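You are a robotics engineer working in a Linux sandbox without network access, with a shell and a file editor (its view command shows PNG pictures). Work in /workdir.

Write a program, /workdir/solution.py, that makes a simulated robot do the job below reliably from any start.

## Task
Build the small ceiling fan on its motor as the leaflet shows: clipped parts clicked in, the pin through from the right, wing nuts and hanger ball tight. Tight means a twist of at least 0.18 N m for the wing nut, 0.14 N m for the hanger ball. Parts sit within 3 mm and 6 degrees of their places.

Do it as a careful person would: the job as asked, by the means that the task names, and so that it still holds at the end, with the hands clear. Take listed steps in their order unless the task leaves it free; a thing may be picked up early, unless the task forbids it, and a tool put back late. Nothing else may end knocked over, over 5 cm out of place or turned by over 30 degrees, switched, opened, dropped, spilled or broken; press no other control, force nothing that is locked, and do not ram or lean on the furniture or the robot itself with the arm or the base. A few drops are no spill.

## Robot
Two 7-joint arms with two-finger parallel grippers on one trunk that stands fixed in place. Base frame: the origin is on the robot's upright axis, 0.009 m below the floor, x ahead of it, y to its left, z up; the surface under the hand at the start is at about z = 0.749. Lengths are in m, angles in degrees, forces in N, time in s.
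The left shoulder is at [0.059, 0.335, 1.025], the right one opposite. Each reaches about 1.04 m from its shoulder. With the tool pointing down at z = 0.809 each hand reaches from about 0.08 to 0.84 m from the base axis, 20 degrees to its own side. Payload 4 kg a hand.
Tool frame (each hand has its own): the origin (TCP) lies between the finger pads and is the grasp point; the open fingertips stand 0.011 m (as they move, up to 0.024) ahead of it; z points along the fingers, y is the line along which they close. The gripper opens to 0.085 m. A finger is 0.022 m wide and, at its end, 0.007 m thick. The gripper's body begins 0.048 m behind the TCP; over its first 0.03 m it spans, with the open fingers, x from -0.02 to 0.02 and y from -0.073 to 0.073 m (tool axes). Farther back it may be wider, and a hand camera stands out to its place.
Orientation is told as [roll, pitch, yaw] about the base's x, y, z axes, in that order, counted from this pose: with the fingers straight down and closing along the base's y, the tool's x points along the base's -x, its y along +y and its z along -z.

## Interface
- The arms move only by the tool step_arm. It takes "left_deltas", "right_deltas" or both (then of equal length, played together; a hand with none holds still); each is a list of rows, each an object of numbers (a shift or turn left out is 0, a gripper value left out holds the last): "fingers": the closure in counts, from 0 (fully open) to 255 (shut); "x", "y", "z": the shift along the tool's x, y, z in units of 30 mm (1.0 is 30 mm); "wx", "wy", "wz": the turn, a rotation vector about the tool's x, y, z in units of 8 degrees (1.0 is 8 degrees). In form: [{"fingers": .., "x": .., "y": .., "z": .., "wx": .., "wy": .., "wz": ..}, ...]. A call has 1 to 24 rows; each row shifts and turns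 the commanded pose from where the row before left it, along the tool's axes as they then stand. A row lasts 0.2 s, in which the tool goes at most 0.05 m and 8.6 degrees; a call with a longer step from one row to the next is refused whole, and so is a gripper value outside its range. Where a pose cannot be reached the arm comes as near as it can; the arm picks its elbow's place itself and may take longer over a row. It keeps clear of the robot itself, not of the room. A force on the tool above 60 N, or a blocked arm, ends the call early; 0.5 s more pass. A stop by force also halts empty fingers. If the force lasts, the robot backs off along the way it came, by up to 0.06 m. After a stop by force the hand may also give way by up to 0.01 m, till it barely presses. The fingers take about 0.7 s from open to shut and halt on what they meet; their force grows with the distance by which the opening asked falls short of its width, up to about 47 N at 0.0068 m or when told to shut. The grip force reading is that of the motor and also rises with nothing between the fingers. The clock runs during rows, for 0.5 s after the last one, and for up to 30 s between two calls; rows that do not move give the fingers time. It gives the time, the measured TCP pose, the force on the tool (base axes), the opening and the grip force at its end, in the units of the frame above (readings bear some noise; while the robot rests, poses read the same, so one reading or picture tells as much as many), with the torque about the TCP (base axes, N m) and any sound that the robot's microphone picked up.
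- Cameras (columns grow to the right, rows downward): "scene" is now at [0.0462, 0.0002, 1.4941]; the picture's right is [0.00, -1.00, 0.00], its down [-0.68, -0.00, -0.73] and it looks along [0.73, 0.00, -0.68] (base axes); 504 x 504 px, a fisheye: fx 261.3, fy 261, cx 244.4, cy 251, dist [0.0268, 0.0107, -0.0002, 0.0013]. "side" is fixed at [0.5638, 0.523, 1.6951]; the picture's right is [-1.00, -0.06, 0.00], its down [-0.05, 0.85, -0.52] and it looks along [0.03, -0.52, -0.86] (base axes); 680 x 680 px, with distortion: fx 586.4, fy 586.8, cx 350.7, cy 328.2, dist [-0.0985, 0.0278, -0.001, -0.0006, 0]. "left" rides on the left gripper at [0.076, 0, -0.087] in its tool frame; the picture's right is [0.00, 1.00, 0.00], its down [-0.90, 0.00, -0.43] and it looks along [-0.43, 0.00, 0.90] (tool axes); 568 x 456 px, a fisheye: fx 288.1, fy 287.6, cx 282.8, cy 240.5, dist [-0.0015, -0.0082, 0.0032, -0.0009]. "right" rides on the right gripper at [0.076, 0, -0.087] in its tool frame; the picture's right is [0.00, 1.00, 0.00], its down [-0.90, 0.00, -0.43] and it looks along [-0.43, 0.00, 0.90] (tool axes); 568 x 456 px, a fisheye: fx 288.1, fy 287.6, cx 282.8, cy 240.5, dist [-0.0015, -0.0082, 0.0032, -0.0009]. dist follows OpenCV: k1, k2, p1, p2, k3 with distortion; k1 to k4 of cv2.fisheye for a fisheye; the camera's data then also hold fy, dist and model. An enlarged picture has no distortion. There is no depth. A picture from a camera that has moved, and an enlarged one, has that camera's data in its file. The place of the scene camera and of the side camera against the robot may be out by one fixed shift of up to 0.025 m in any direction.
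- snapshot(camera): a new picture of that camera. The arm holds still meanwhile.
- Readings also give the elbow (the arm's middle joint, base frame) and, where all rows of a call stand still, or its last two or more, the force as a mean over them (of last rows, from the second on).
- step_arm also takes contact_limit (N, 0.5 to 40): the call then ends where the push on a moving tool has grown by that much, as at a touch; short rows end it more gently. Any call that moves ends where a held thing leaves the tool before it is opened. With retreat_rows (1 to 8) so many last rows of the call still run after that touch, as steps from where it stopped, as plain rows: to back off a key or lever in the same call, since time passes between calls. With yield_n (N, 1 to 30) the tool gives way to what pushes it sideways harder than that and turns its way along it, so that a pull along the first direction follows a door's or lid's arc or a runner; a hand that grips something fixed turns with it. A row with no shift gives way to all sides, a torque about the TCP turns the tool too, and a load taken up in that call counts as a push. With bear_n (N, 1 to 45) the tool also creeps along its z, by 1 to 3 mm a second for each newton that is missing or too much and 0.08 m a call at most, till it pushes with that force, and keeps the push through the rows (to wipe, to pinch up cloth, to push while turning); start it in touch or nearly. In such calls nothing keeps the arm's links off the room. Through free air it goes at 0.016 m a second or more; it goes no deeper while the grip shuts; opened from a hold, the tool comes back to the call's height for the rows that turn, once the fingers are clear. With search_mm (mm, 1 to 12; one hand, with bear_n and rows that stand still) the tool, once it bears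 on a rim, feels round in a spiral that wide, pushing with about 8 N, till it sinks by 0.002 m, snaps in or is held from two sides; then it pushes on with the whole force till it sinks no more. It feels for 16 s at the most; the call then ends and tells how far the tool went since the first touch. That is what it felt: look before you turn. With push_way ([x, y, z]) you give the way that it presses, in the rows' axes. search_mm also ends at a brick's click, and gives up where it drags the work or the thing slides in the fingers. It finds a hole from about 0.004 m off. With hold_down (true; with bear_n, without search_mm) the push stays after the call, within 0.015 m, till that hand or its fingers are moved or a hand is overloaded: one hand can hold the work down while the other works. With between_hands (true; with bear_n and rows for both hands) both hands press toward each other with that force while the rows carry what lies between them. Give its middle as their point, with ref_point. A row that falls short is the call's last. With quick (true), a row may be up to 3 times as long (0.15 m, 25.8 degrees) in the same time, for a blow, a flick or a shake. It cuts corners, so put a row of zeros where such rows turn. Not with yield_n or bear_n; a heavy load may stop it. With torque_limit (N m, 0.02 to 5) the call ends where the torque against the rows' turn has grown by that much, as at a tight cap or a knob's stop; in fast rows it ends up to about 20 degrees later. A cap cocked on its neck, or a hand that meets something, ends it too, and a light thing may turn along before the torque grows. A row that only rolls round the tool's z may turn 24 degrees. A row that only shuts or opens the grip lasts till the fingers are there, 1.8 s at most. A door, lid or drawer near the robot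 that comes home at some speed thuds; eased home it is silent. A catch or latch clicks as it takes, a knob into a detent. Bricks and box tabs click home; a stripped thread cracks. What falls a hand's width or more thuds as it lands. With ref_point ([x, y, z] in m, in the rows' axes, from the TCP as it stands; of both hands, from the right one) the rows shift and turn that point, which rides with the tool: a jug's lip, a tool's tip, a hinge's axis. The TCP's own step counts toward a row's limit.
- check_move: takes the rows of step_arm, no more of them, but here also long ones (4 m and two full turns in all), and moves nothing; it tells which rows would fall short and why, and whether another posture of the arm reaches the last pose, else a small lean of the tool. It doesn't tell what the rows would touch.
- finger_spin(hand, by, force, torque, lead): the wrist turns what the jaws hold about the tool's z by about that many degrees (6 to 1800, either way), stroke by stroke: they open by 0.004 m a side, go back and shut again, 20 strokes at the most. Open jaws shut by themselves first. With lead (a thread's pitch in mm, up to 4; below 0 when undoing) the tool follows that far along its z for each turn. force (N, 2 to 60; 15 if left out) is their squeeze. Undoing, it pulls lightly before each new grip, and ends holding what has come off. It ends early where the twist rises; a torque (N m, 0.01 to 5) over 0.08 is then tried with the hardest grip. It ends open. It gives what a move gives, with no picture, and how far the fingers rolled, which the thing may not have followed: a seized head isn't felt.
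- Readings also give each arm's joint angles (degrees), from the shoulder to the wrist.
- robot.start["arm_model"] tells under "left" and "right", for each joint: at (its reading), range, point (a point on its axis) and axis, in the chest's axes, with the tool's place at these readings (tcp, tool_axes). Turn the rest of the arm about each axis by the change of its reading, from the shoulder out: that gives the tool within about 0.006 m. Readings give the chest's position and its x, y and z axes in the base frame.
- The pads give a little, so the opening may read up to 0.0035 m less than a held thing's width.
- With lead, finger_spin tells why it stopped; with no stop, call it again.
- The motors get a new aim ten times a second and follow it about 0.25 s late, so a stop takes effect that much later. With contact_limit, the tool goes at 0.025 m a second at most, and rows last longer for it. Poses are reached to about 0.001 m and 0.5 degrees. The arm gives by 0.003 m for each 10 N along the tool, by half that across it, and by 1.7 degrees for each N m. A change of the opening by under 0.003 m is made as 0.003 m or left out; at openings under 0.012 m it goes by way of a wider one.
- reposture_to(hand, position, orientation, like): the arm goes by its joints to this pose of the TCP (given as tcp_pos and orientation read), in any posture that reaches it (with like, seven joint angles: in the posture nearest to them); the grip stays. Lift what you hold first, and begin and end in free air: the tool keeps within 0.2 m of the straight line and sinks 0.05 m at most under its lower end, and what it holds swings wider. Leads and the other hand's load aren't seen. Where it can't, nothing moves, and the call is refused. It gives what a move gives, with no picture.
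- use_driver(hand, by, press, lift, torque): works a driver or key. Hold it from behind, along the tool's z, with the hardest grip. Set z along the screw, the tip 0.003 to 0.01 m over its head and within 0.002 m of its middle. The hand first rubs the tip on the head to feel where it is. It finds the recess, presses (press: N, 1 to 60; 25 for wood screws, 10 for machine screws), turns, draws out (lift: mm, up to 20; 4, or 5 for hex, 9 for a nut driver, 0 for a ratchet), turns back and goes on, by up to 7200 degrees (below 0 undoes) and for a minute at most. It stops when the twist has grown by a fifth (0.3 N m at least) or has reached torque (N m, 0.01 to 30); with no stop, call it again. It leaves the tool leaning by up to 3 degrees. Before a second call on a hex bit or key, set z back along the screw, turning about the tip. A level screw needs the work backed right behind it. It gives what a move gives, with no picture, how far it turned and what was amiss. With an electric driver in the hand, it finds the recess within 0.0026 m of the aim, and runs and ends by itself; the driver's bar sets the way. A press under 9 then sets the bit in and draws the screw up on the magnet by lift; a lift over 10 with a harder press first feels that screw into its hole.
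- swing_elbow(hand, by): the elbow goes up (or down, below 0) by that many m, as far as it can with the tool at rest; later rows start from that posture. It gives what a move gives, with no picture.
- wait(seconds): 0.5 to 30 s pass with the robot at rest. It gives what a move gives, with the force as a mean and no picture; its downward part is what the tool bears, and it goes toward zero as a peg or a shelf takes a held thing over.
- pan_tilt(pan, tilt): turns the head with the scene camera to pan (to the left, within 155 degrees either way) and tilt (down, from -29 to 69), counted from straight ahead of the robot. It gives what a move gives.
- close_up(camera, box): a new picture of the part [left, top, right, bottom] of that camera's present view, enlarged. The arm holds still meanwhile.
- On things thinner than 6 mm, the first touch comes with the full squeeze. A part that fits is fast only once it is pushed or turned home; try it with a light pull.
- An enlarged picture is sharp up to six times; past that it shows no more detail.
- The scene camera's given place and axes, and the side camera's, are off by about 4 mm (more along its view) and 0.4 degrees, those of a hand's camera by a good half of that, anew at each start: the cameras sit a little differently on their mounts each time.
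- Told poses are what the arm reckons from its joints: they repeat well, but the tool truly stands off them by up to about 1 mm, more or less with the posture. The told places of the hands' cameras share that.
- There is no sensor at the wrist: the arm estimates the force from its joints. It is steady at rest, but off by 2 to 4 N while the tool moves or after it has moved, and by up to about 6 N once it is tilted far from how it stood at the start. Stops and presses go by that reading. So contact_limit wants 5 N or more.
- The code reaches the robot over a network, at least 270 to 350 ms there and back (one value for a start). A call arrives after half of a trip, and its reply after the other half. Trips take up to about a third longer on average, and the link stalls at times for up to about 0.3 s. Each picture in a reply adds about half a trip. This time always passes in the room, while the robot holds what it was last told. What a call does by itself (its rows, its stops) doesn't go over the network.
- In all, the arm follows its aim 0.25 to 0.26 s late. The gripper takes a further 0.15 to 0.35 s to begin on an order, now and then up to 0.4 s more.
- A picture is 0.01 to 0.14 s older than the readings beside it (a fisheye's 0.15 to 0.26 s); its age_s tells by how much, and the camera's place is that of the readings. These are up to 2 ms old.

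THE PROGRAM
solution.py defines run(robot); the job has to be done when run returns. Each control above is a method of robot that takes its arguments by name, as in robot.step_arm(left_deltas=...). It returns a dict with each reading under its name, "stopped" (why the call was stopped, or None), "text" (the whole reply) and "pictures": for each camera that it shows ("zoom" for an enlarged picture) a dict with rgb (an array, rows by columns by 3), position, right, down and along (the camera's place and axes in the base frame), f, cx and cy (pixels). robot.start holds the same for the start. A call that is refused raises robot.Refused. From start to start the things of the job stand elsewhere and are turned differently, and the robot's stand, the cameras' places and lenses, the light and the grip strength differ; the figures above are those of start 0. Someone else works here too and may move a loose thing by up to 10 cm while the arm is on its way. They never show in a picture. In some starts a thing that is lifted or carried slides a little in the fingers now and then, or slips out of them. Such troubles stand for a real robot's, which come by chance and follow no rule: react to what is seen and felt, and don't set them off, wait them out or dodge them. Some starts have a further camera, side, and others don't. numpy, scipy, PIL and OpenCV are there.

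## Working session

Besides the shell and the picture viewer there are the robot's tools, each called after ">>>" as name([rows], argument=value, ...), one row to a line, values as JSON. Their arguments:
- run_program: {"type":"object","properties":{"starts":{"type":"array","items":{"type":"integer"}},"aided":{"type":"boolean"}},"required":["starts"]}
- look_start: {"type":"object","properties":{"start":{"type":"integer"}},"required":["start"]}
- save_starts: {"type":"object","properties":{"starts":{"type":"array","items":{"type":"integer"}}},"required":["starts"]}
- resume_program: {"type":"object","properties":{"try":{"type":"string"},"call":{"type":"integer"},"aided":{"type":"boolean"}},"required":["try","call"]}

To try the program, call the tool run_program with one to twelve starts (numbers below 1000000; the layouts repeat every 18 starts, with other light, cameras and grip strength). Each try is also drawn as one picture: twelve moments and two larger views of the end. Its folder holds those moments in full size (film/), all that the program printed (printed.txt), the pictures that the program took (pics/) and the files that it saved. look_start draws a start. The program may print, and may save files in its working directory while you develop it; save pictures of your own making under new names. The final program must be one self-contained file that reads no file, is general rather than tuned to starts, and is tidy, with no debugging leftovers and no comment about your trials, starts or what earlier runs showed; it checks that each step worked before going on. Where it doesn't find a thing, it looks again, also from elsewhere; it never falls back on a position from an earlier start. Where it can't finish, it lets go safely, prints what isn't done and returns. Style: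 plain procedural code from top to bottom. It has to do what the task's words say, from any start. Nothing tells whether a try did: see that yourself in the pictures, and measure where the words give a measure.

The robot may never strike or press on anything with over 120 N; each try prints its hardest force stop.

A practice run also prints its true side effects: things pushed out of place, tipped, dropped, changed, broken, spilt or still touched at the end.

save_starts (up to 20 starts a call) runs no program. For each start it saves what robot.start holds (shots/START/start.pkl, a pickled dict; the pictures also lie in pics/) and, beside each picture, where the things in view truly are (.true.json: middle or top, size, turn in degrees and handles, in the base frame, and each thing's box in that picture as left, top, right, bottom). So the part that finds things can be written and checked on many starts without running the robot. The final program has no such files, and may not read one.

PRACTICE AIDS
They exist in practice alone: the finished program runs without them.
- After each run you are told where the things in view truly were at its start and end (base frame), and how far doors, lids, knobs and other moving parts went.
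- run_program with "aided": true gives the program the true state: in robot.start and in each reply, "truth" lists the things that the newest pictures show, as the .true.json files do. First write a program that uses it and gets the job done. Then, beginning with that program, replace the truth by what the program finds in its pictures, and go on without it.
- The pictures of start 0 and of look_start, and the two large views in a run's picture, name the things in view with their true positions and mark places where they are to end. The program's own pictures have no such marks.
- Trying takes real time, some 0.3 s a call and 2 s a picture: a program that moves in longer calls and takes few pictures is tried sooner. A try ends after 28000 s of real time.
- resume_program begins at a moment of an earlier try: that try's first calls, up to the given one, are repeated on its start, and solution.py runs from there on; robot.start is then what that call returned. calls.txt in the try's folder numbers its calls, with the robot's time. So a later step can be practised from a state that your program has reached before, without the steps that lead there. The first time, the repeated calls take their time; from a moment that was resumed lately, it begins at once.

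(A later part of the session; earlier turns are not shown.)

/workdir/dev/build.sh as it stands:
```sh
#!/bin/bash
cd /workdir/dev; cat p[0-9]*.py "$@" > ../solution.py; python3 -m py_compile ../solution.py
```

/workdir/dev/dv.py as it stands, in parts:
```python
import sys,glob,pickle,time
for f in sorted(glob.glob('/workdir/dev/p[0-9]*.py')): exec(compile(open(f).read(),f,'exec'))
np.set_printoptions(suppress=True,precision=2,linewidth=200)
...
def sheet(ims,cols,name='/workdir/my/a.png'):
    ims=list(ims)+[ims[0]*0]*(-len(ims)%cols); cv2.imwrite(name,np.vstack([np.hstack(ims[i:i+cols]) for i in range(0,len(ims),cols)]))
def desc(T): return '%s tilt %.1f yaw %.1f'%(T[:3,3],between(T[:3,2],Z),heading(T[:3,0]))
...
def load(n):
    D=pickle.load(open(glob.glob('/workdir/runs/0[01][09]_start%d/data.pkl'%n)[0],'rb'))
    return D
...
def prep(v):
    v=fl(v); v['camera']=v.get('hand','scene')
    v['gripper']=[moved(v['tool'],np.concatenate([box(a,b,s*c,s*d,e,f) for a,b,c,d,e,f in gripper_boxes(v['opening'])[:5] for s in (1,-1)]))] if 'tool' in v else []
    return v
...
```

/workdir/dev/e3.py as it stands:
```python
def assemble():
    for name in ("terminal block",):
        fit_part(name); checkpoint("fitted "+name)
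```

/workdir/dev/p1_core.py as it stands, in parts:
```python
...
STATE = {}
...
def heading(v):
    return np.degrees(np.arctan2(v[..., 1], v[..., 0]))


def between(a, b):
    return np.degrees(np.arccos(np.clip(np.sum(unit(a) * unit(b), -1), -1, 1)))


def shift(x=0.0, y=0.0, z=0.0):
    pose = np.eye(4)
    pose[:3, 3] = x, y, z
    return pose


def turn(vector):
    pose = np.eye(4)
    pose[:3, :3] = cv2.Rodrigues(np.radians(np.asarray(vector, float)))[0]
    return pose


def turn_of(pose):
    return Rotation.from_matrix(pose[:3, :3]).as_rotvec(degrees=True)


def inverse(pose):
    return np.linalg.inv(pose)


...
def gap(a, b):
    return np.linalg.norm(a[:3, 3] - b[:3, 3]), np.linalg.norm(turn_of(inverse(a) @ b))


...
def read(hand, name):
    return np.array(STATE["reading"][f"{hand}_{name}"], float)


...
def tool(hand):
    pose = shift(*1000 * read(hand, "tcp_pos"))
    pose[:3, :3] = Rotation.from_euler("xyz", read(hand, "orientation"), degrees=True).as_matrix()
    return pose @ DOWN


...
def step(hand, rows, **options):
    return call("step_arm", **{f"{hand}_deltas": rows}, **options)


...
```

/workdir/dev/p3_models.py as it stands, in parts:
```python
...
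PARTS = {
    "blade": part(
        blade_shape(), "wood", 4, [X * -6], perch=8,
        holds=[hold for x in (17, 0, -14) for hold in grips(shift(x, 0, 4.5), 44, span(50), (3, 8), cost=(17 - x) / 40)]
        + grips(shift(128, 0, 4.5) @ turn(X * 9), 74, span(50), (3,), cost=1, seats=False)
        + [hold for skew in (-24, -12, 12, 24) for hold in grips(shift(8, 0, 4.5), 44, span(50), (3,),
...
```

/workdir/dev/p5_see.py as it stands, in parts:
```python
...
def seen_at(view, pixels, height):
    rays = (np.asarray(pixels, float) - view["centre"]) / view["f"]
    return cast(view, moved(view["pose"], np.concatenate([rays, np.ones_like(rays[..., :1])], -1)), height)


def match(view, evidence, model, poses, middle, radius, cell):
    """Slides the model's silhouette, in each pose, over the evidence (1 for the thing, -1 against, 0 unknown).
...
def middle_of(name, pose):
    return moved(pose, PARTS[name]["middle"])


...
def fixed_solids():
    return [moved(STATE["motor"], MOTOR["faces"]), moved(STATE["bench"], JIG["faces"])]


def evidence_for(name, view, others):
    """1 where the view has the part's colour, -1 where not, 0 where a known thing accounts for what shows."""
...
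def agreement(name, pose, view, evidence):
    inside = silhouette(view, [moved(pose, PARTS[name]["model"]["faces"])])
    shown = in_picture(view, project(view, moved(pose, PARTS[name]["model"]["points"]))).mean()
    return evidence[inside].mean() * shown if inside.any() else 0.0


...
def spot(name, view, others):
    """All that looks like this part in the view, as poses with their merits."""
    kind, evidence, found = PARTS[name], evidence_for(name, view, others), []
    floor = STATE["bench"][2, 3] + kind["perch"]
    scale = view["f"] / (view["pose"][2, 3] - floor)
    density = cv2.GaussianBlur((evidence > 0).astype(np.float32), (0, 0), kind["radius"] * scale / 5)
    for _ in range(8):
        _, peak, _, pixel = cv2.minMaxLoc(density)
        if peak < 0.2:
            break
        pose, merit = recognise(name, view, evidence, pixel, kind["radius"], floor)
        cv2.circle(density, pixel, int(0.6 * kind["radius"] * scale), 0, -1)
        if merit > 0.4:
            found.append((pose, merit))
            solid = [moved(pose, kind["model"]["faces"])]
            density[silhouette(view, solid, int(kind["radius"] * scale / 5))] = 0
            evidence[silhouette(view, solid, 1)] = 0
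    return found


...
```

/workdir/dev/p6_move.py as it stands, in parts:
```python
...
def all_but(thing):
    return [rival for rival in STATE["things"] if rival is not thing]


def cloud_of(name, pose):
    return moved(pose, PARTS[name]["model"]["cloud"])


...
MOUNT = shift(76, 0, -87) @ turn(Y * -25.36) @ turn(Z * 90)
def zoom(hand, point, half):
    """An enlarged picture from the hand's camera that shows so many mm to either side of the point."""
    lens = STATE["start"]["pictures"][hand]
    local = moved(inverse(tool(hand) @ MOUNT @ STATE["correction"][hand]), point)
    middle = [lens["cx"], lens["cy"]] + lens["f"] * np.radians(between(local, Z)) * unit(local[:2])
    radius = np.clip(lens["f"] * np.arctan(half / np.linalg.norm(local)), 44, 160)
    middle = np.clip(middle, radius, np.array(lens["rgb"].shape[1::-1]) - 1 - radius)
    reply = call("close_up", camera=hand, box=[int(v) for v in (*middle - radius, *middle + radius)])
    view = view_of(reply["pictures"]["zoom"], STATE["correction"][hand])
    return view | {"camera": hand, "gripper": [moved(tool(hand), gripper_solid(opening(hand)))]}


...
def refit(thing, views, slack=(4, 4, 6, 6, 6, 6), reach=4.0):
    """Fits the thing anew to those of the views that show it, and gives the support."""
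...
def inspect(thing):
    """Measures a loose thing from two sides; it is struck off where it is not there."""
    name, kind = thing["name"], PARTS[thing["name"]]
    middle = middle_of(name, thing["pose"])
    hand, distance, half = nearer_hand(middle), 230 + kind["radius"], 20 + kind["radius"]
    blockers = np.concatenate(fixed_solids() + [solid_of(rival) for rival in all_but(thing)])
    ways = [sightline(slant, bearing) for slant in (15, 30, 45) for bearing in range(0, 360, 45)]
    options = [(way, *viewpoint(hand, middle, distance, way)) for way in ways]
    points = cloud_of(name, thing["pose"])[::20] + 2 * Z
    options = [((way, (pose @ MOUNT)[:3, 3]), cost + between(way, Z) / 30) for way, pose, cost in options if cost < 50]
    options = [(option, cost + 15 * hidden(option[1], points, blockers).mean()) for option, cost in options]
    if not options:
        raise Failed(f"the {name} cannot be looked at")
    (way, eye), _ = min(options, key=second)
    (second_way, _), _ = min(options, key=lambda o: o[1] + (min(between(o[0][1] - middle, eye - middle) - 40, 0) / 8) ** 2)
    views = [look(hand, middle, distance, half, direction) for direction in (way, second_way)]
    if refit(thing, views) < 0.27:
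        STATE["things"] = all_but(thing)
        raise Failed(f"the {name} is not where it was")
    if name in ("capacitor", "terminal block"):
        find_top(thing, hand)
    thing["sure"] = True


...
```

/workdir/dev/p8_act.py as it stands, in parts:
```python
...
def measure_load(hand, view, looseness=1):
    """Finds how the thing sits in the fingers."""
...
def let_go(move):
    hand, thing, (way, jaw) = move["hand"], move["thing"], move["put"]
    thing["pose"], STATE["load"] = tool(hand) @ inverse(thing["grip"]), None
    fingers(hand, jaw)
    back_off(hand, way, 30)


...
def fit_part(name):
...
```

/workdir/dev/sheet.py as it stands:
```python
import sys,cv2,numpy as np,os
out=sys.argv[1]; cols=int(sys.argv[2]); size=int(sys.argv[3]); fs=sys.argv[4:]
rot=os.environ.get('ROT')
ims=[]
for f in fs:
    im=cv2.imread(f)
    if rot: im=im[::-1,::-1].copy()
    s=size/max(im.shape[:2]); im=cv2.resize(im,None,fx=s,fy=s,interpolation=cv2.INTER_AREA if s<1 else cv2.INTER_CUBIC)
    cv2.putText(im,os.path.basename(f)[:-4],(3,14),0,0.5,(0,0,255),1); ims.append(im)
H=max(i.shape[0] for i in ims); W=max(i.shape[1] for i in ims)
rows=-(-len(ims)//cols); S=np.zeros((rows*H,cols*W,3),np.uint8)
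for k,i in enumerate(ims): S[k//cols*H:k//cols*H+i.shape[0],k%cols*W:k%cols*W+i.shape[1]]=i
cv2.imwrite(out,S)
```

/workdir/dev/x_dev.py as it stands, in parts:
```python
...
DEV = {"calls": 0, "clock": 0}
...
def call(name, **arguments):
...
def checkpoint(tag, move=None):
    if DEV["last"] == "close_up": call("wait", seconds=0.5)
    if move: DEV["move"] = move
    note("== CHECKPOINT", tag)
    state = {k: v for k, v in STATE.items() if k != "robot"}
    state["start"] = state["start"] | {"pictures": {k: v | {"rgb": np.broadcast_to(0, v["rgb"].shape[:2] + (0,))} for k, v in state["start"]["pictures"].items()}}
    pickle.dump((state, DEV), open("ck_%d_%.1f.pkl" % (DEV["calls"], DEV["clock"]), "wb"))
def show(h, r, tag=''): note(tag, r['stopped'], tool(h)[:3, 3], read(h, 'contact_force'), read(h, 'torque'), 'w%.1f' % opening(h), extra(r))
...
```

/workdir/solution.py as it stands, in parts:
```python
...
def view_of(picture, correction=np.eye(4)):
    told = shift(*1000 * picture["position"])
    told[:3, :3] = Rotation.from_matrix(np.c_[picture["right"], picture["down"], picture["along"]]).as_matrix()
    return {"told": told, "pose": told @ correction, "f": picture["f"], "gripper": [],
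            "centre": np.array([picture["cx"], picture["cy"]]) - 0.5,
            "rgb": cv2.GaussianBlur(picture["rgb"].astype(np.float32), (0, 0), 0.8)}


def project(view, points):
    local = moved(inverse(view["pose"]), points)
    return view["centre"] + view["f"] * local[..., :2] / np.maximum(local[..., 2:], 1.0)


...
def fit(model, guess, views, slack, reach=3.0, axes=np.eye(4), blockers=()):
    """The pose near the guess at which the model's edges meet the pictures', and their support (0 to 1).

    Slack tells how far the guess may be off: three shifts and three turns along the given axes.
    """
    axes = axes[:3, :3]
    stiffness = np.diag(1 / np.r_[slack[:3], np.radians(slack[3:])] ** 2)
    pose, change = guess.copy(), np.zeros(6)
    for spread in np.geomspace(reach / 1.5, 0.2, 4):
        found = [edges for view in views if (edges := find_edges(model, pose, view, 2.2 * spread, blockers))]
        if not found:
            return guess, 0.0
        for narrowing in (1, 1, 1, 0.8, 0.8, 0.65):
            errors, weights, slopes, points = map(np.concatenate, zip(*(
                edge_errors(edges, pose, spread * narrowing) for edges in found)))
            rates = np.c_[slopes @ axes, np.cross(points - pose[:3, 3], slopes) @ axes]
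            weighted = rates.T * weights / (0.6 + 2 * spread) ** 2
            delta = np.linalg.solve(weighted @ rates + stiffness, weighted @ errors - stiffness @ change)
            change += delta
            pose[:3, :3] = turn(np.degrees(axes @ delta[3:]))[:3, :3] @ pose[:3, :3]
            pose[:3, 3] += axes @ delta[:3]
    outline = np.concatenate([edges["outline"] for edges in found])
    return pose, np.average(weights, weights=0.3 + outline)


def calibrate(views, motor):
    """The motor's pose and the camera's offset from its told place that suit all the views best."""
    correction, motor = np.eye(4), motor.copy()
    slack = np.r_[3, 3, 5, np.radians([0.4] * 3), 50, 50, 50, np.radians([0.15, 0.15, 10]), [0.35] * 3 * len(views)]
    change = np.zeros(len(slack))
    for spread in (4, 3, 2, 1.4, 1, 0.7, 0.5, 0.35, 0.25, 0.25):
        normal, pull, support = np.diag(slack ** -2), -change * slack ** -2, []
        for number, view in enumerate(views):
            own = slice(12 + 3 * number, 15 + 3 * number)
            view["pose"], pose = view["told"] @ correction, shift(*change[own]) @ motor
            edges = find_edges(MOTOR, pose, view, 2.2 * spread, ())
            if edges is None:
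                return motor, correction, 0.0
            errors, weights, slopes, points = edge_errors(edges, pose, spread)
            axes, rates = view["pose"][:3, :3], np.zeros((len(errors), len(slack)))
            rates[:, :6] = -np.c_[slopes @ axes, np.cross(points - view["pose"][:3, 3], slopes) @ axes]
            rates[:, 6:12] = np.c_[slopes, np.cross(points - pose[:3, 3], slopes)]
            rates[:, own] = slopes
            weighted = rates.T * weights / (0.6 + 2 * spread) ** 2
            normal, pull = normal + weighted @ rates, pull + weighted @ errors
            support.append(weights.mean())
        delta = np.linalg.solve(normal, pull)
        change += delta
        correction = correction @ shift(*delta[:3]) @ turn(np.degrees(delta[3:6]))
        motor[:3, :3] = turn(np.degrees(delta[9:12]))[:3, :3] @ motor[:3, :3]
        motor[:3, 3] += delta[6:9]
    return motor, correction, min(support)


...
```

View /workdir/my/a.png

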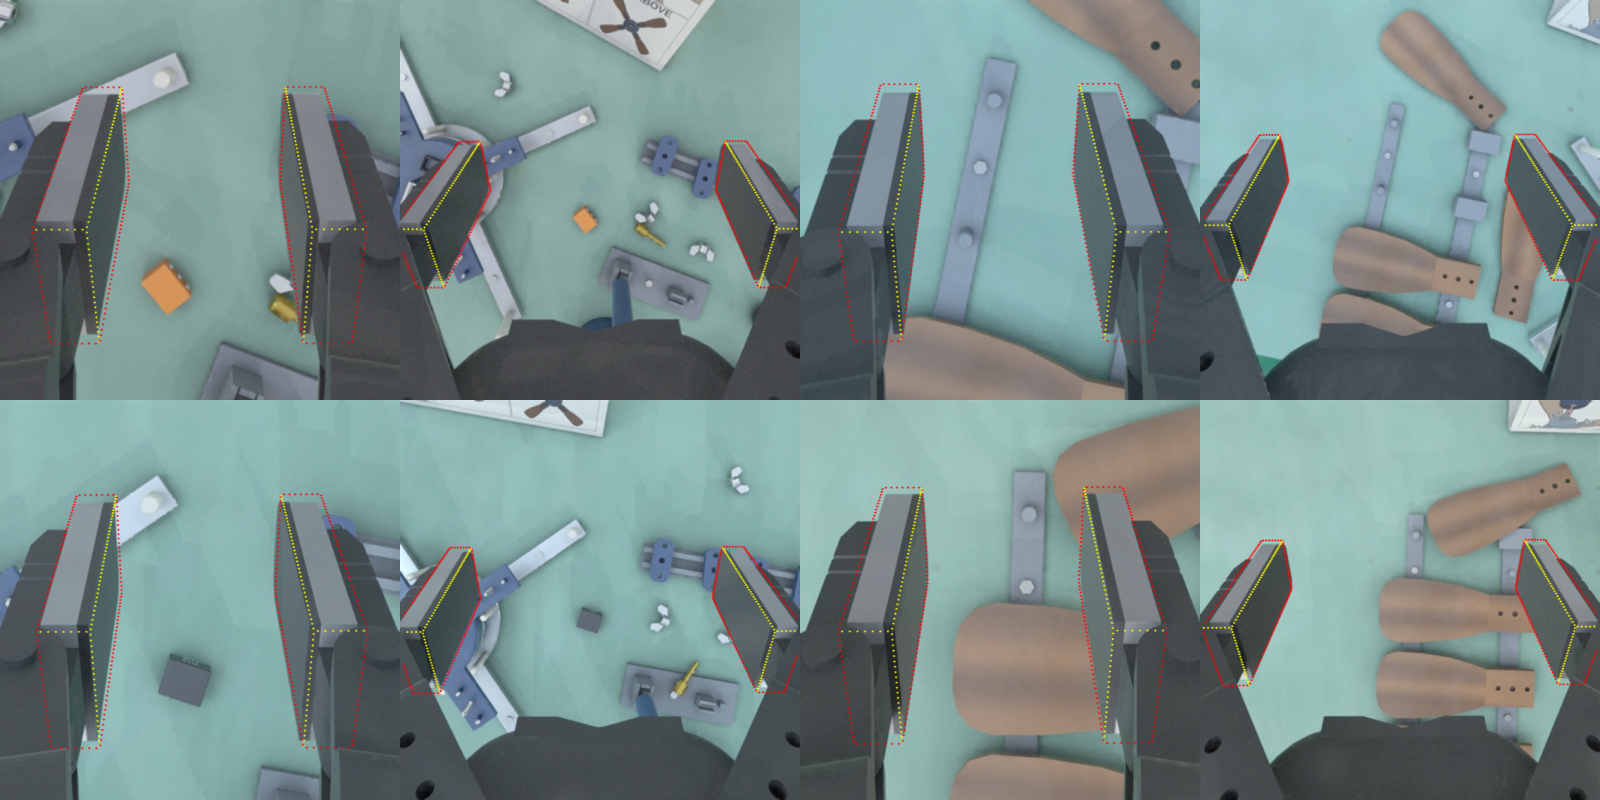

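```bash
cd /workdir/dev; cat e2.py | head -24; cat >> dv.py <<'E'
import json
def runview(run,k,C=np.eye(4),hand='right'):
    f=sorted(glob.glob('/workdir/runs/%s*/pics/*zoom.png'%run))[k] if isinstance(k,int) else glob.glob('/workdir/runs/%s*/pics/%s_zoom.png'%(run,k))[0]
    j=json.load(open(f[:-3]+'json')); j={a:np.array(b) if isinstance(b,list) else b for a,b in j.items()}
    return view_of(j|{'rgb':cv2.imread(f)[:,:,::-1]},C)|{'camera':hand}
def ck(run,call=None):
    fs=sorted(glob.glob('/workdir/runs/%s*/ck_%s_*.pkl'%(run,call or '*')),key=lambda f:int(f.split('_')[-2])); s,d=pickle.load(open(fs[-1],'rb')); STATE.update(s); return d
def note(*a): print(*a)
def keep(*a): pass
E
cat ../runs/011_start2/pics/090_zoom.json; ls ../runs/011_start2/pics | head -30 | tr '\n' ' '; cat > /tmp/t.py <<'E'
exec(open('/workdir/dev/dv.py').read())
ck('011'); M=STATE['motor']
D=load(2)
for vs in ([runview('011',k) for k in range(1,5)],[runview('011',k) for k in range(5,9)],[prep(v)|{'gripper':[]} for v in D['cal']['left']]):
    for v in vs:
        d=(v['told']-M)[:3,3]; print('  slant %.0f bearing %.0f dist %.0f off-axis %.0f right-heading %.0f'%(between(d,Z),heading(d),np.linalg.norm(d),between(-d,v['told'][:3,2]),heading(v['told'][:3,0])),v['centre'])
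    m,c,s=calibrate(vs,M); print(desc(m),c[:3,3],turn_of(c),s)
E
python3 /tmp/t.py
```

```text
def run(robot):
    init(robot); STATE['correction']={h:np.eye(4) for h in HANDS}; D={'truth':robot.start['truth'],'head':[],'cal':{},'survey':[],'close':[],'fing':[]}
    def park(h):
        a=60*(1 if h=='left' else -1); p=shoulder(h)+moved(turn(Z*a),[400,0,0]); mv(h,at(p[0],p[1],1040,180+a),quiet=True)
    for h in HANDS: park(h)
    for pan in (0,-40,40):
        call('pan_tilt',pan=pan,tilt=48)
        v=view_of(call('close_up',camera='scene',box=[134,141,354,361])['pictures']['zoom']); D['head'].append(small(v))
        M,s=match_motor(v,795); print(pan,M[:3,3],heading(M[:3,0]),s)
        if s>0.5: break
    Ms={}
    for h in HANDS:
        views=[]
        for slant,side in ((0,0),(40,100),(40,-100),(-30,0)):
            T,c=viewpoint(h,M[:3,3],290,slant,side); mv(h,T,quiet=True); call('wait',seconds=.5)
            views.append(zoom(h,M[:3,3],115 if Ms or views else 160))
            if not Ms and len(views)==1:
                M,s=max((match_motor(views[0],z) for z in range(770,821,10)),key=lambda m:m[1]); M,s2=fit(MOTOR,M,views,[9,9,20,.3,.3,5],4); print(M[:3,3],s,s2)
        M,C,s=calibrate(views,M); Ms[h]=M; STATE['correction'][h]=C; print(h,M[:3,3],heading(M[:3,0]),C[:3,3],turn_of(C),s)
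        D['cal'][h]=[small(v) for v in views]
        for y in ((-450,-150) if h=='right' else (130,400)):
            for x in (-110,170):
                P=moved(M,[x,y,-54.5]); T,c=viewpoint(h,P,420); mv(h,T,quiet=True); D['survey'].append(small(zoom(h,P,190)))
        for w in (30,85):
{"position": [0.6511, -0.0994, 0.9862], "right": [0.5931, -0.8051, 0.0012], "down": [-0.8019, -0.5905, 0.0906], "along": [-0.0722, -0.0547, -0.9959], "f": 1825.1, "cx": 295.4, "cy": 306.6, "age_s": 0.17}000_left.json 000_left.png 000_right.json 000_right.png 000_scene.json 000_scene.png 000_side.json 000_side.png 009_zoom.json 009_zoom.png 013_zoom.json 013_zoom.png 016_zoom.json 016_zoom.png 019_zoom.json 019_zoom.png 022_zoom.json 022_zoom.png 029_zoom.json 029_zoom.png 032_zoom.json 032_zoom.png 035_zoom.json 035_zoom.png 038_zoom.json 038_zoom.png 044_zoom.json 044_zoom.png 046_zoom.json 046_zoom.png   slant 4 bearing -169 dist 285 off-axis 4 right-heading -116 [278.  283.3]
  slant 39 bearing 96 dist 295 off-axis 1 right-heading -175 [285.6 284.8]
  slant 30 bearing -175 dist 299 off-axis 0 right-heading -85 [284.1 286.2]
  slant 34 bearing -101 dist 297 off-axis 1 right-heading 170 [285.6 283.3]
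[627.58  70.35 798.2 ] tilt 0.1 yaw -2.0 [-1.54 -2.17  7.41] [ 0.23 -0.25  0.12] 0.5865077710807753
  slant 4 bearing -163 dist 282 off-axis 5 right-heading -54 [282.9 289.3]
  slant 15 bearing 79 dist 293 off-axis 0 right-heading -9 [287.2 286.2]
  slant 29 bearing -175 dist 291 off-axis 0 right-heading -84 [285.6 286.2]
  slant 39 bearing -98 dist 289 off-axis 1 right-heading -9 [288.5 284.8]
[627.56  70.41 797.69] tilt 0.1 yaw -2.0 [1.44 1.77 3.9 ] [-0.14 -0.06  0.05] 0.5468331749315953
  slant 1 bearing 26 dist 288 off-axis 1 right-heading -115 [277.  278.8]
  slant 40 bearing 80 dist 290 off-axis 0 right-heading -10 [287.2 286.2]
  slant 40 bearing -130 dist 288 off-axis 0 right-heading 140 [288.5 284.8]
  slant 25 bearing 124 dist 289 off-axis 0 right-heading -145 [284.1 283.3]
[627.75  70.43 797.78] tilt 0.1 yaw -2.0 [-1.89 -2.52  7.79] [ 0.16 -0.21  0.14] 0.5732973903323705
```

```bash
cd /workdir/dev; cat > /tmp/t.py <<'E'
exec(open('/workdir/dev/dv.py').read())
D=load(2)
for v in D['fing']+[v for c in D['close'] for v in c[1]][:12]:
    d=inverse(v['tool']@MOUNT)@v['told']; print(v['centre'],v['f'],d[:3,3],turn_of(d))
E
python3 /tmp/t.py
```

```text
[301.8  52.1] 936.4 [0.35 0.06 0.59] [-0.26 -0.11 -0.01]
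[294.3 139.2] 454.1 [0.35 0.06 0.59] [-0.26 -0.11 -0.01]
[261.8  16.7] 891.0 [-0.23 -0.03 -0.43] [-0.25 -0.07  0.02]
[268.7 115.2] 425.1 [-0.23 -0.03 -0.33] [-0.25 -0.07  0.02]
[301.5 299.5] 1825.1 [ 0.23 -0.74  0.92] [-0.49  0.06  0.06]
[288.7 293.3] 1827.7 [0.17 0.04 0.89] [-0.15  0.01 -0.16]
[294.9 299.5] 1825.1 [0.9  0.28 0.64] [-0.23 -0.17  0.06]
[294.9 625.7] 1760.8 [0.84 0.25 0.98] [ 0.06 -0.05  0.09]
[294.9 306.1] 1825.1 [0.05 0.44 0.69] [-0.22  0.07 -0.14]
[294.9 293.3] 1827.7 [0.47 0.73 0.27] [ 0.04 -0.06  0.06]
[294.9 299.5] 1825.1 [0.33 0.31 1.04] [-0.23  0.08 -0.09]
[294.9 299.5] 1825.1 [0.54 0.43 0.66] [-0.05 -0.13  0.03]
[288.3 299.9] 1827.7 [0.75 0.69 0.06] [-0.16  0.08 -0.06]
[288.3 306.1] 1825.1 [0.76 0.06 0.88] [-0.05 -0.17  0.04]
[276.9 270.2] 688.8 [-0.49  0.02 -0.26] [-0.27 -0.09 -0.02]
[271.  274.9] 820.3 [-0.35  0.41 -0.8 ] [-0.05 -0.05 -0.03]
```

```bash
cd /workdir/dev; cat > ed.py <<'E'
def rep(f,*pairs):
    f='/workdir/dev/'+f; import glob; f=glob.glob(f+'*.py')[0]; s=open(f).read()
    for a,b in zip(pairs[::2],pairs[1::2]):
        assert s.count(a)==1,(s.count(a),a)
        s=s.replace(a,b)
    open(f,'w').write(s)
def fun(text):
    """replaces top-level functions of the same name, wherever they are; unknown ones go after the previous one"""
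    import re,glob
    prev=None
    for body in re.split(r'\n\n\n(?=def )',text.strip('\n')):
        name=re.match(r'def (\w+)',body).group(1)
        def find(n):
            for f in sorted(glob.glob('/workdir/dev/p[0-9]*.py')):
                s=open(f).read(); m=re.search(r'^def %s\(.*?(?=\n\n\n\S|\n*\Z)'%n,s,re.S|re.M)
                if m: return f,s,m
        r=find(name)
        if r: f,s,m=r; s=s[:m.start()]+body+s[m.end():]
        else: f,s,m=find(prev); s=s[:m.end()]+'\n\n\n'+body+s[m.end():]
        open(f,'w').write(s); prev=name
def drop(*names):
    import re,glob
    for n in names:
        for f in sorted(glob.glob('/workdir/dev/p[0-9]*.py')):
            s=open(f).read(); t=re.sub(r'\n\n\ndef %s\(.*?(?=\n\n\n\S|\n*\Z)'%n,'',s,flags=re.S)
            if t!=s: open(f,'w').write(t); break
        else: print('not found',n)
E
python3 - <<'E'
from ed import *
rep('p4',"for spread in (4, 3, 2, 1.4, 1, 0.7, 0.5, 0.35, 0.25, 0.25):","for spread in np.geomspace(5, 0.22, 28):")
fun('''
def recognise(name, views, evidence, pixel, radius, floor, hunches=()):
    """The part's likeliest pose near the pixel of the first view, resting at about this height, and its merit."""
    kind, view, guesses = PARTS[name], views[0], []
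    for rest in kind["rests"]:
        middle = seen_at(view, pixel, floor + middle_of(name, rest)[2])
        poses = [shift(*middle[:2], floor) @ turn(Z * yaw) @ rest for yaw in range(0, 360, 10)]
        found = match(view, evidence, kind["model"], poses, middle, radius, kind["radius"] / 36)
        scores = np.array([score for _, score in found])
        peaks = np.flatnonzero((scores == ndimage.maximum_filter(scores, 7, mode="wrap")) & (scores > 0.15))
        guesses += [found[i][0] for i in peaks[np.argsort(-scores[peaks])[:3]]]
    best = (None, -1.0)
    for guess in [*hunches, *guesses]:
        pose, support = fit(kind["model"], guess, views, [4, 4, 3, 4, 4, 8], len(views) + 0.5 + kind["radius"] / 25,
                            blockers=fixed_solids() if hunches else ())
        best = max(best, (pose, support + 0.5 * agreement(name, pose, view, evidence)), key=second)
    return best
''')
rep('p5',"recognise(name, view, evidence, pixel, kind","recognise(name, [view], evidence, pixel, kind","if merit > 0.4:","if merit > 0.5:")
rep('p6',"""    if refit(thing, views) < 0.27:
""","""    thing["pose"], merit = recognise(name, views, evidence_for(name, views[0], all_but(thing)), project(views[0], middle),
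                                     12, cloud_of(name, thing["pose"])[:, 2].min(), [thing["pose"]])
    support = refit(thing, views, reach=2)
    note("inspect", name, merit, support, middle_of(name, thing["pose"]) - middle, "low", cloud_of(name, thing["pose"])[:, 2].min() - STATE["bench"][2, 3])
    keep("insa", views[0], [thing]), keep("insb", views[1], [thing])
    if support < 0.27:
""","""    lens = STATE["start"]["pictures"][hand]
""","""    call("wait", seconds=0.5)
    lens = STATE["start"]["pictures"][hand]
""")
E
./build.sh x_dev.py e3.py
```

```text
(no output)
```

>>> run_program(starts=[2], aided=true)

```text
start 2: the program ran to its end; ended at 312 s after 150 calls; force stops 0; side effects: none; picture: runs/012_start2/film.png
truly, at the start (base frame, m): small blade middle [0.486, 0.409, 0.763], turned 88.0 degrees; blade clamp middle [0.744, -0.178, 0.762], turned -1.0 degrees; small blade middle [0.576, 0.406, 0.763], turned 88.0 degrees; blade clamp middle [0.734, -0.234, 0.762], turned 3.0 degrees; small blade middle [0.619, 0.252, 0.75], turned -2.0 degrees; blade clamp middle [0.735, -0.286, 0.762], turned -2.0 degrees; small blade middle [0.837, 0.4, 0.751], turned 56.0 degrees; blade clamp middle [0.737, -0.354, 0.762], turned -4.0 degrees; short downrod middle [0.584, -0.174, 0.813], turned -92.0 degrees; clevis pin middle [0.64, -0.197, 0.751], turned 74.0 degrees; yoke cover middle [0.477, -0.191, 0.773], turned -74.0 degrees; ceiling canopy middle [0.471, -0.348, 0.762], turned -35.0 degrees; wing nut middle [0.762, 0.041, 0.752], turned -177.0 degrees; wing nut middle [0.666, -0.184, 0.752], turned 146.0 degrees; wing nut middle [0.643, -0.265, 0.752], turned -91.0 degrees; wing nut middle [0.661, -0.383, 0.754],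 turned 15.0 degrees
truly, at the end (base frame, m): small blade middle [0.486, 0.409, 0.763], turned 88.0 degrees; blade clamp middle [0.744, -0.178, 0.762], turned -1.0 degrees; small blade middle [0.576, 0.406, 0.763], turned 88.0 degrees; blade clamp middle [0.734, -0.234, 0.762], turned 3.0 degrees; small blade middle [0.619, 0.252, 0.75], turned -2.0 degrees; blade clamp middle [0.735, -0.286, 0.762], turned -2.0 degrees; small blade middle [0.837, 0.4, 0.751], turned 56.0 degrees; blade clamp middle [0.737, -0.354, 0.762], turned -4.0 degrees; short downrod middle [0.584, -0.174, 0.813], turned -92.0 degrees; clevis pin middle [0.64, -0.197, 0.751], turned 74.0 degrees; yoke cover middle [0.477, -0.191, 0.773], turned -74.0 degrees; ceiling canopy middle [0.471, -0.348, 0.762], turned -35.0 degrees; wing nut middle [0.762, 0.041, 0.752], turned -177.0 degrees; wing nut middle [0.666, -0.184, 0.752], turned 146.0 degrees; wing nut middle [0.643, -0.265, 0.752], turned -91.0 degrees; wing nut middle [0.661, -0.383, 0.754], turned 15.0 degrees
```

```bash
cd /workdir; cat > L <<'E'
#!/bin/bash
# L [run-prefix] : log of a run (default the newest)
d=$(ls -d /workdir/runs/${1}* | tail -1); cat $d/log.txt $d/printed.txt | cut -c1-${W:-330}
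E
cat > K <<'E'
#!/bin/bash
# K run-prefix cols size patterns... : sheet of kept pictures
d=$(ls -d /workdir/runs/${1}* | tail -1); c=$2; s=$3; shift 3; cd $d; python3 /workdir/dev/sheet.py /workdir/my/a.png $c $s $(for p in "$@"; do ls k$p*.jpg; done)
E
chmod +x L K; ./L
```

```text
19 t52 motor left [627.46  70.37 798.01] [-1.64 -2.18  7.58] [ 0.21 -0.21  0.1 ]
34 t90 motor right [627.54  70.61 798.18] [1.43 1.63 3.51] [-0.14 -0.07  0.06]
83 t175 stock ((blade 1.19) (blade 1.19) (blade 1.19) (blade 1.16) (yoke cover 1.05) (canopy 1.03) (downrod 2.47) (clamp 1.13) (clamp 1.10) (clamp 1.06) (clamp 1.05) (capacitor 1.01) (hanger ball 0.95) (terminal block 1.23) (pin 1.06) (wing nut 1.17) (wing nut 1.14) (wing nut 1.13) (wing nut 0.97))
84 t206 == CHECKPOINT surveyed
90 t216 inspect terminal block 0.97 0.58 [-2.17  2.22  1.1 ] low -1.17
93 t222 top terminal block 0.04 0.52
96 t228 top terminal block 0.31 0.61
96 t228 plan terminal block {hand:right cost:10.93 legs:2 take:([0. 0. 1.] 40.00) put:([0. 0. 1.] 40.00)}
100 t235 pick terminal block right lean 30.00 support 0.63 shift [0.63 0.18 0.09]
104 t240 feel None [-0.13  0.51  0.13] [ 0.6  2.  -1.3] {}
105 t241 shut 26.00 26.00 36.3
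108 t244 load 0.65 [-0.19 -0.34 -0.26] [-0.82  0.14  0.55]
109 t246 == CHECKPOINT picked terminal block
111 t252 feel None [-0.13  0.35  0.74] [-0.1  6.2  0.7] {}
115 t256 set down 0.46 (3.70 0.87)
116 t258 == CHECKPOINT set down terminal block
123 t271 inspect terminal block 0.85 0.70 [ 0.98 -0.67 -3.73] low -0.37
126 t276 top terminal block 0.32 1.00
126 t276 plan terminal block {hand:right cost:3.07 legs:1 take:([0. 0. 1.] 40.00) put:([0. 0. 1.] 40.00)}
130 t284 pick terminal block right lean 10.00 support 0.81 shift [ 0.07 -0.62  0.03]
134 t290 feel None [-0.04 -0.25 -0.21] [-0.3  1.8  0.7] {}
135 t291 shut 26.00 26.00 37.1
138 t294 load 0.63 [ 0.03 -0.07  0.13] [ 0.72 -0.04  0.44]
139 t296 == CHECKPOINT picked terminal block
143 t304 load 0.48 [-0.31 -0.08 -0.21] [-0.13  0.73 -0.03]
143 t304 motor 0.46 [0.33 0.15 0.2 ]
144 t305 == CHECKPOINT lined up terminal block
145 t306 feel None [0.23 0.12 1.22] [-0.6  2.9  2. ] {}
145 t306 == CHECKPOINT down terminal block
149 t310 mounted 0.59 [0.22 0.47 1.75] 0.72
150 t312 == CHECKPOINT fitted terminal block
150 t312 real time 188.06 cpu 38.11
```

```bash
cd /workdir; ./K 012 4 400 0090_insb 0100 0108 0115 0130 0138 0143_line 0149
```

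```text
(no output)
```

View /workdir/my/a.png

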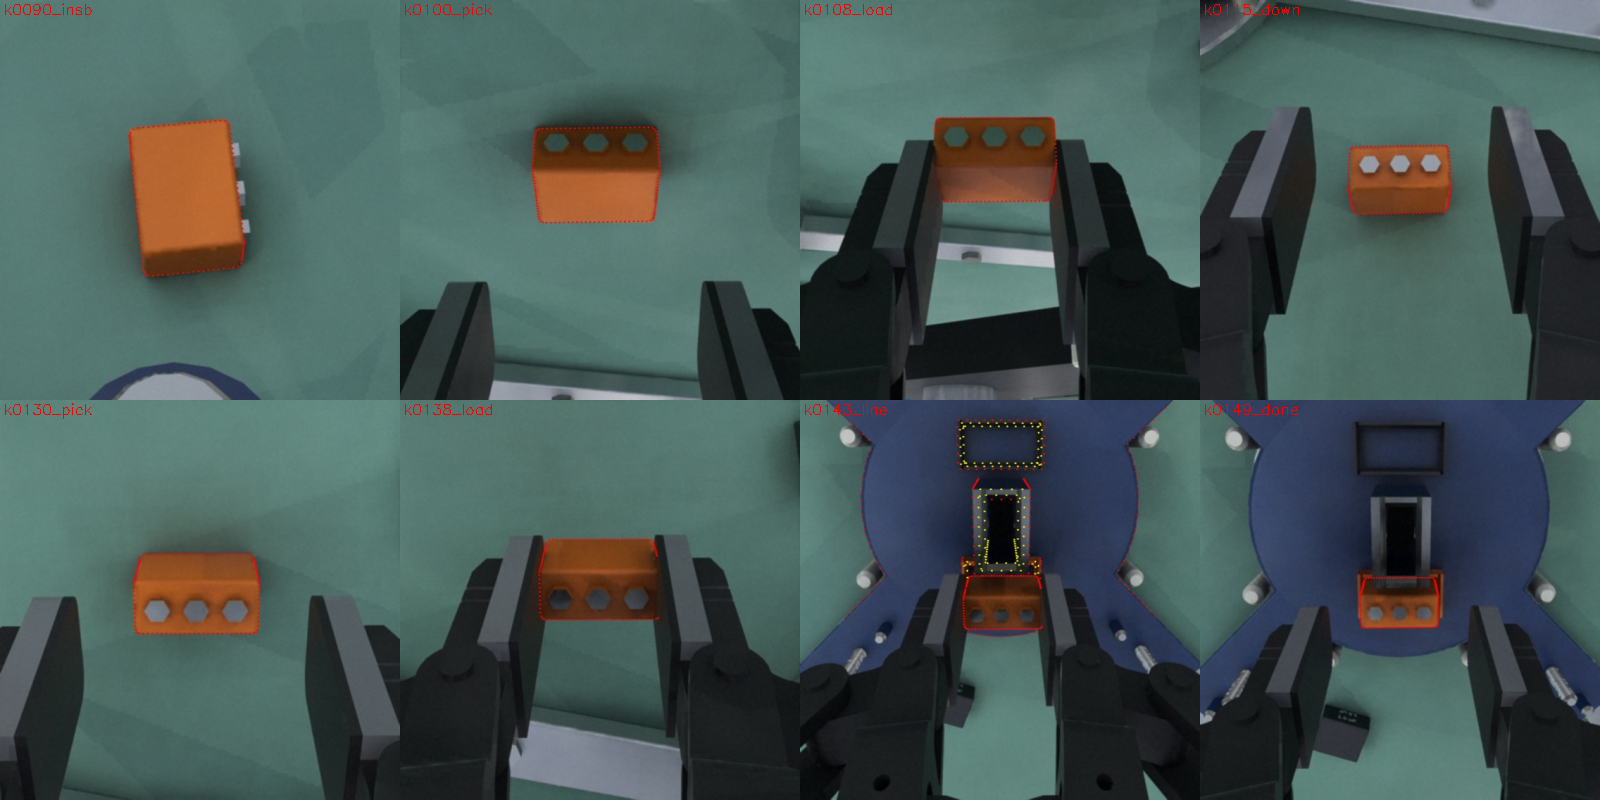

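```bash
cd /workdir/dev; cat > e3.py <<'E'
def experiment():
    move=DEV["move"]; h=move["hand"]; thing=move["thing"]
    for f in (10,20,30,40):
        r=step(h,[{}]*6,bear_n=f,push_way=(-tool(h)[2,:3]).tolist()); show(h,r,f); note(r["text"][-300:])
    measure_load(h, zoom(h, thing["pose"][:3,3], 50), 3)
    let_go(move)
    view = zoom(h, move["place"][:3, 3], 70); seat=move["place"]
    note("mounted", refit(thing, [view], (2, 2, 2, 3, 3, 3), 3), (thing["pose"] - seat)[:3, 3], gap(thing["pose"], seat)[1]); thing["fitted"]=True
    keep("done",view,[thing])
    checkpoint("block")
    for name in ("blade","clamp"):
        fit_part(name); checkpoint("fitted "+name)
E
./build.sh x_dev.py e3.py
```

```text
(no output)
```

>>> resume_program(try="012_start2", call=145)

```text
start 2: the program ran to its end; ended at 434 s after 76 calls; force stops 0; side effects: none; picture: runs/013_start2/film.png
truly, at the start (base frame, m): small blade middle [0.486, 0.409, 0.763], turned 88.0 degrees; blade clamp middle [0.744, -0.178, 0.762], turned -1.0 degrees; small blade middle [0.576, 0.406, 0.763], turned 88.0 degrees; blade clamp middle [0.734, -0.234, 0.762], turned 3.0 degrees; small blade middle [0.619, 0.252, 0.75], turned -2.0 degrees; blade clamp middle [0.735, -0.286, 0.762], turned -2.0 degrees; small blade middle [0.837, 0.4, 0.751], turned 56.0 degrees; blade clamp middle [0.737, -0.354, 0.762], turned -4.0 degrees; short downrod middle [0.584, -0.174, 0.813], turned -92.0 degrees; clevis pin middle [0.64, -0.197, 0.751], turned 74.0 degrees; yoke cover middle [0.477, -0.191, 0.773], turned -74.0 degrees; ceiling canopy middle [0.471, -0.348, 0.762], turned -35.0 degrees; wing nut middle [0.762, 0.041, 0.752], turned -177.0 degrees; wing nut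 middle [0.666, -0.184, 0.752], turned 146.0 degrees; wing nut middle [0.643, -0.265, 0.752], turned -91.0 degrees; wing nut middle [0.661, -0.383, 0.754], turned 15.0 degrees
truly, at the end (base frame, m): small blade middle [0.486, 0.409, 0.763], turned 88.0 degrees; blade clamp middle [0.687, 0.007, 0.801], turned -47.0 degrees; small blade middle [0.576, 0.406, 0.763], turned 88.0 degrees; blade clamp middle [0.734, -0.234, 0.762], turned 3.0 degrees; small blade middle [0.742, 0.175, 0.8], turned 43.0 degrees; blade clamp middle [0.735, -0.286, 0.762], turned -2.0 degrees; small blade middle [0.837, 0.4, 0.751], turned 56.0 degrees; blade clamp middle [0.737, -0.354, 0.762], turned -4.0 degrees; short downrod middle [0.584, -0.174, 0.813], turned -92.0 degrees; clevis pin middle [0.64, -0.197, 0.751], turned 74.0 degrees; yoke cover middle [0.477, -0.191, 0.773], turned -74.0 degrees; ceiling canopy middle [0.471, -0.348, 0.762], turned -35.0 degrees; wing nut middle [0.762, 0.041, 0.752], turned -177.0 degrees; wing nut middle [0.666, -0.184, 0.752], turned 146.0 degrees; wing nut middle [0.643, -0.265, 0.752], turned -91.0 degrees; wing nut middle [0.661, -0.383, 0.754], turned 15.0 degrees
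```

```bash
cd /workdir; W=500 ./L
```

```text
145 t306 resumed 0.30 /workdir/runs/012_start2/ck_145_306.3.pkl
146 t308 10 None [600.3  72.1 831.5] [-2.4  0.6 10.1] [-0.63 -0.13  0.13] w26.0 {left_mean force:(-0.08 1.62 -0.61) right_mean force:(-2.41 0.95 8.69)}
146 t308 gles: [27.6, 60.0, -31.7, 56.1, 38.3, 66.6, -60.4]
right_elbow: [0.3839, -0.1671, 1.2381]
right joints allow a turn about the tool's z of: [150.0, -240.0]
chest position: [-0.0002, 0.0, 1.0246]
chest axes: [[1.0, 0.0, 0.0002], [0.0, 1.0, 0.0001], [-0.0002, -0.0001, 1.0]]
head pan, tilt: [-0.1, 48.0]
147 t310 20 None [600.3  72.1 831.3] [-5.9 -2.1 19.5] [-0.69 -0.11  0.07] w26.0 {left_mean force:(-0.07 1.64 -0.62) right_mean force:(-5.39 -1.73 17.94)}
147 t310 s: [27.7, 59.9, -31.5, 56.4, 38.3, 66.3, -60.6]
right_elbow: [0.3839, -0.167, 1.2392]
right joints allow a turn about the tool's z of: [160.0, -240.0]
chest position: [-0.0005, -0.0001, 1.0246]
chest axes: [[1.0, 0.0, 0.0005], [0.0, 1.0, 0.0002], [-0.0005, -0.0002, 1.0]]
head pan, tilt: [-0.1, 48.0]
148 t312 30 None [600.2  72.2 831.1] [-9.6 -4.8 30.2] [-0.81  0.01  0.02] w26.0 {left_mean force:(-0.11 1.61 -0.61) right_mean force:(-9.01 -4.44 28.21)}
148 t312 s: [27.8, 59.9, -31.3, 56.4, 38.3, 66.2, -60.7]
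right_elbow: [0.3829, -0.1669, 1.239]
right joints allow a turn about the tool's z of: [160.0, -240.0]
chest position: [-0.0008, -0.0001, 1.0248]
chest axes: [[1.0, 0.0, 0.0008], [0.0, 1.0, 0.0003], [-0.0008, -0.0003, 1.0]]
head pan, tilt: [-0.1, 48.0]
149 t314 SOUND heard snap
149 t314 40 None [600.6  72.  829.5] [-13.3  -7.5  40.5] [-0.79  0.02 -0.06] w26.0 {left_mean force:(-0.15 1.60 -0.61) right_mean force:(-12.44 -7.05 38.07) heard:snap}
149 t314 9.9, -31.3, 56.6, 38.2, 65.8, -60.5]
right_elbow: [0.384, -0.1681, 1.2379]
right joints allow a turn about the tool's z of: [160.0, -250.0]
chest position: [-0.001, -0.0002, 1.0248]
chest axes: [[1.0, 0.0, 0.0011], [0.0, 1.0, 0.0004], [-0.0011, -0.0004, 1.0]]
head pan, tilt: [-0.1, 48.0]
heard: snap
151 t316 load 0.31 [-0.15 -0.12 -0.29] [-0.35  2.1  -0.38]
155 t321 mounted 0.59 [1.27 0.21 0.02] 2.76
156 t323 == CHECKPOINT block
164 t343 inspect blade 1.16 0.68 [ 0.56 -0.13  0.96] low 0.55
164 t343 plan blade {hand:left cost:4.47 legs:1 take:([0. 0. 1.] 58.00) put:([0. 0. 1.] 58.00)}
168 t350 pick blade left lean 7.20 support 0.73 shift [ 0.84  0.28 -0.26]
171 t355 feel None [-0.44  0.01 -0.64] [-1.1  0.5  0. ] {}
172 t357 shut 44.00 44 36.3
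175 t359 load 0.74 [-0.25  0.47  0.45] [ 0.13  0.06 -0.1 ]
176 t361 == CHECKPOINT picked blade
179 t366 load 0.71 [ 0.08 -0.15  0.24] [ 0.05 -0.03 -0.  ]
179 t366 motor 0.57 [ 1.28 -0.42 -0.3 ]
180 t367 == CHECKPOINT lined up blade
181 t369 feel None [-0.15 -0.01  0.33] [ 0.2 -0.3  0.2] {}
181 t369 == CHECKPOINT down blade
185 t374 mounted 0.78 [-0.35 -0.05  0.77] 0.45
186 t375 == CHECKPOINT fitted blade
193 t388 inspect clamp 1.04 0.60 [ 0.07 -0.49 -0.94] low 13.19
193 t388 plan clamp {hand:right cost:4.11 legs:1 take:([0. 0. 1.] 64.00) put:([0. 0. 1.] 64.00)}
200 t406 pick clamp right lean 15.00 support 0.52 shift [ 0.14 -0.38  0.21]
204 t411 feel None [ 0.1  -0.73 -0.46] [0.3 3.5 1.7] {}
205 t414 shut 49.20 50 36.6
208 t416 load 0.55 [ 0.38 -0.7  -0.45] [ 0.32 -0.32  0.02]
209 t418 == CHECKPOINT picked clamp
212 t422 load 0.49 [-0.22  0.02 -0.18] [ 0.06  0.39 -0.02]
212 t422 motor 0.43 [ 0.32 -0.21  0.12]
215 t426 == CHECKPOINT lined up clamp
216 t428 feel None [ 0.53 -0.33 -0.4 ] [-2.4  1.8 -0.7] {}
216 t428 == CHECKPOINT down clamp
220 t432 mounted 0.33 [0.47 0.09 0.3 ] 1.19
221 t434 == CHECKPOINT fitted clamp
221 t434 real time 75.90 cpu 2.68
```

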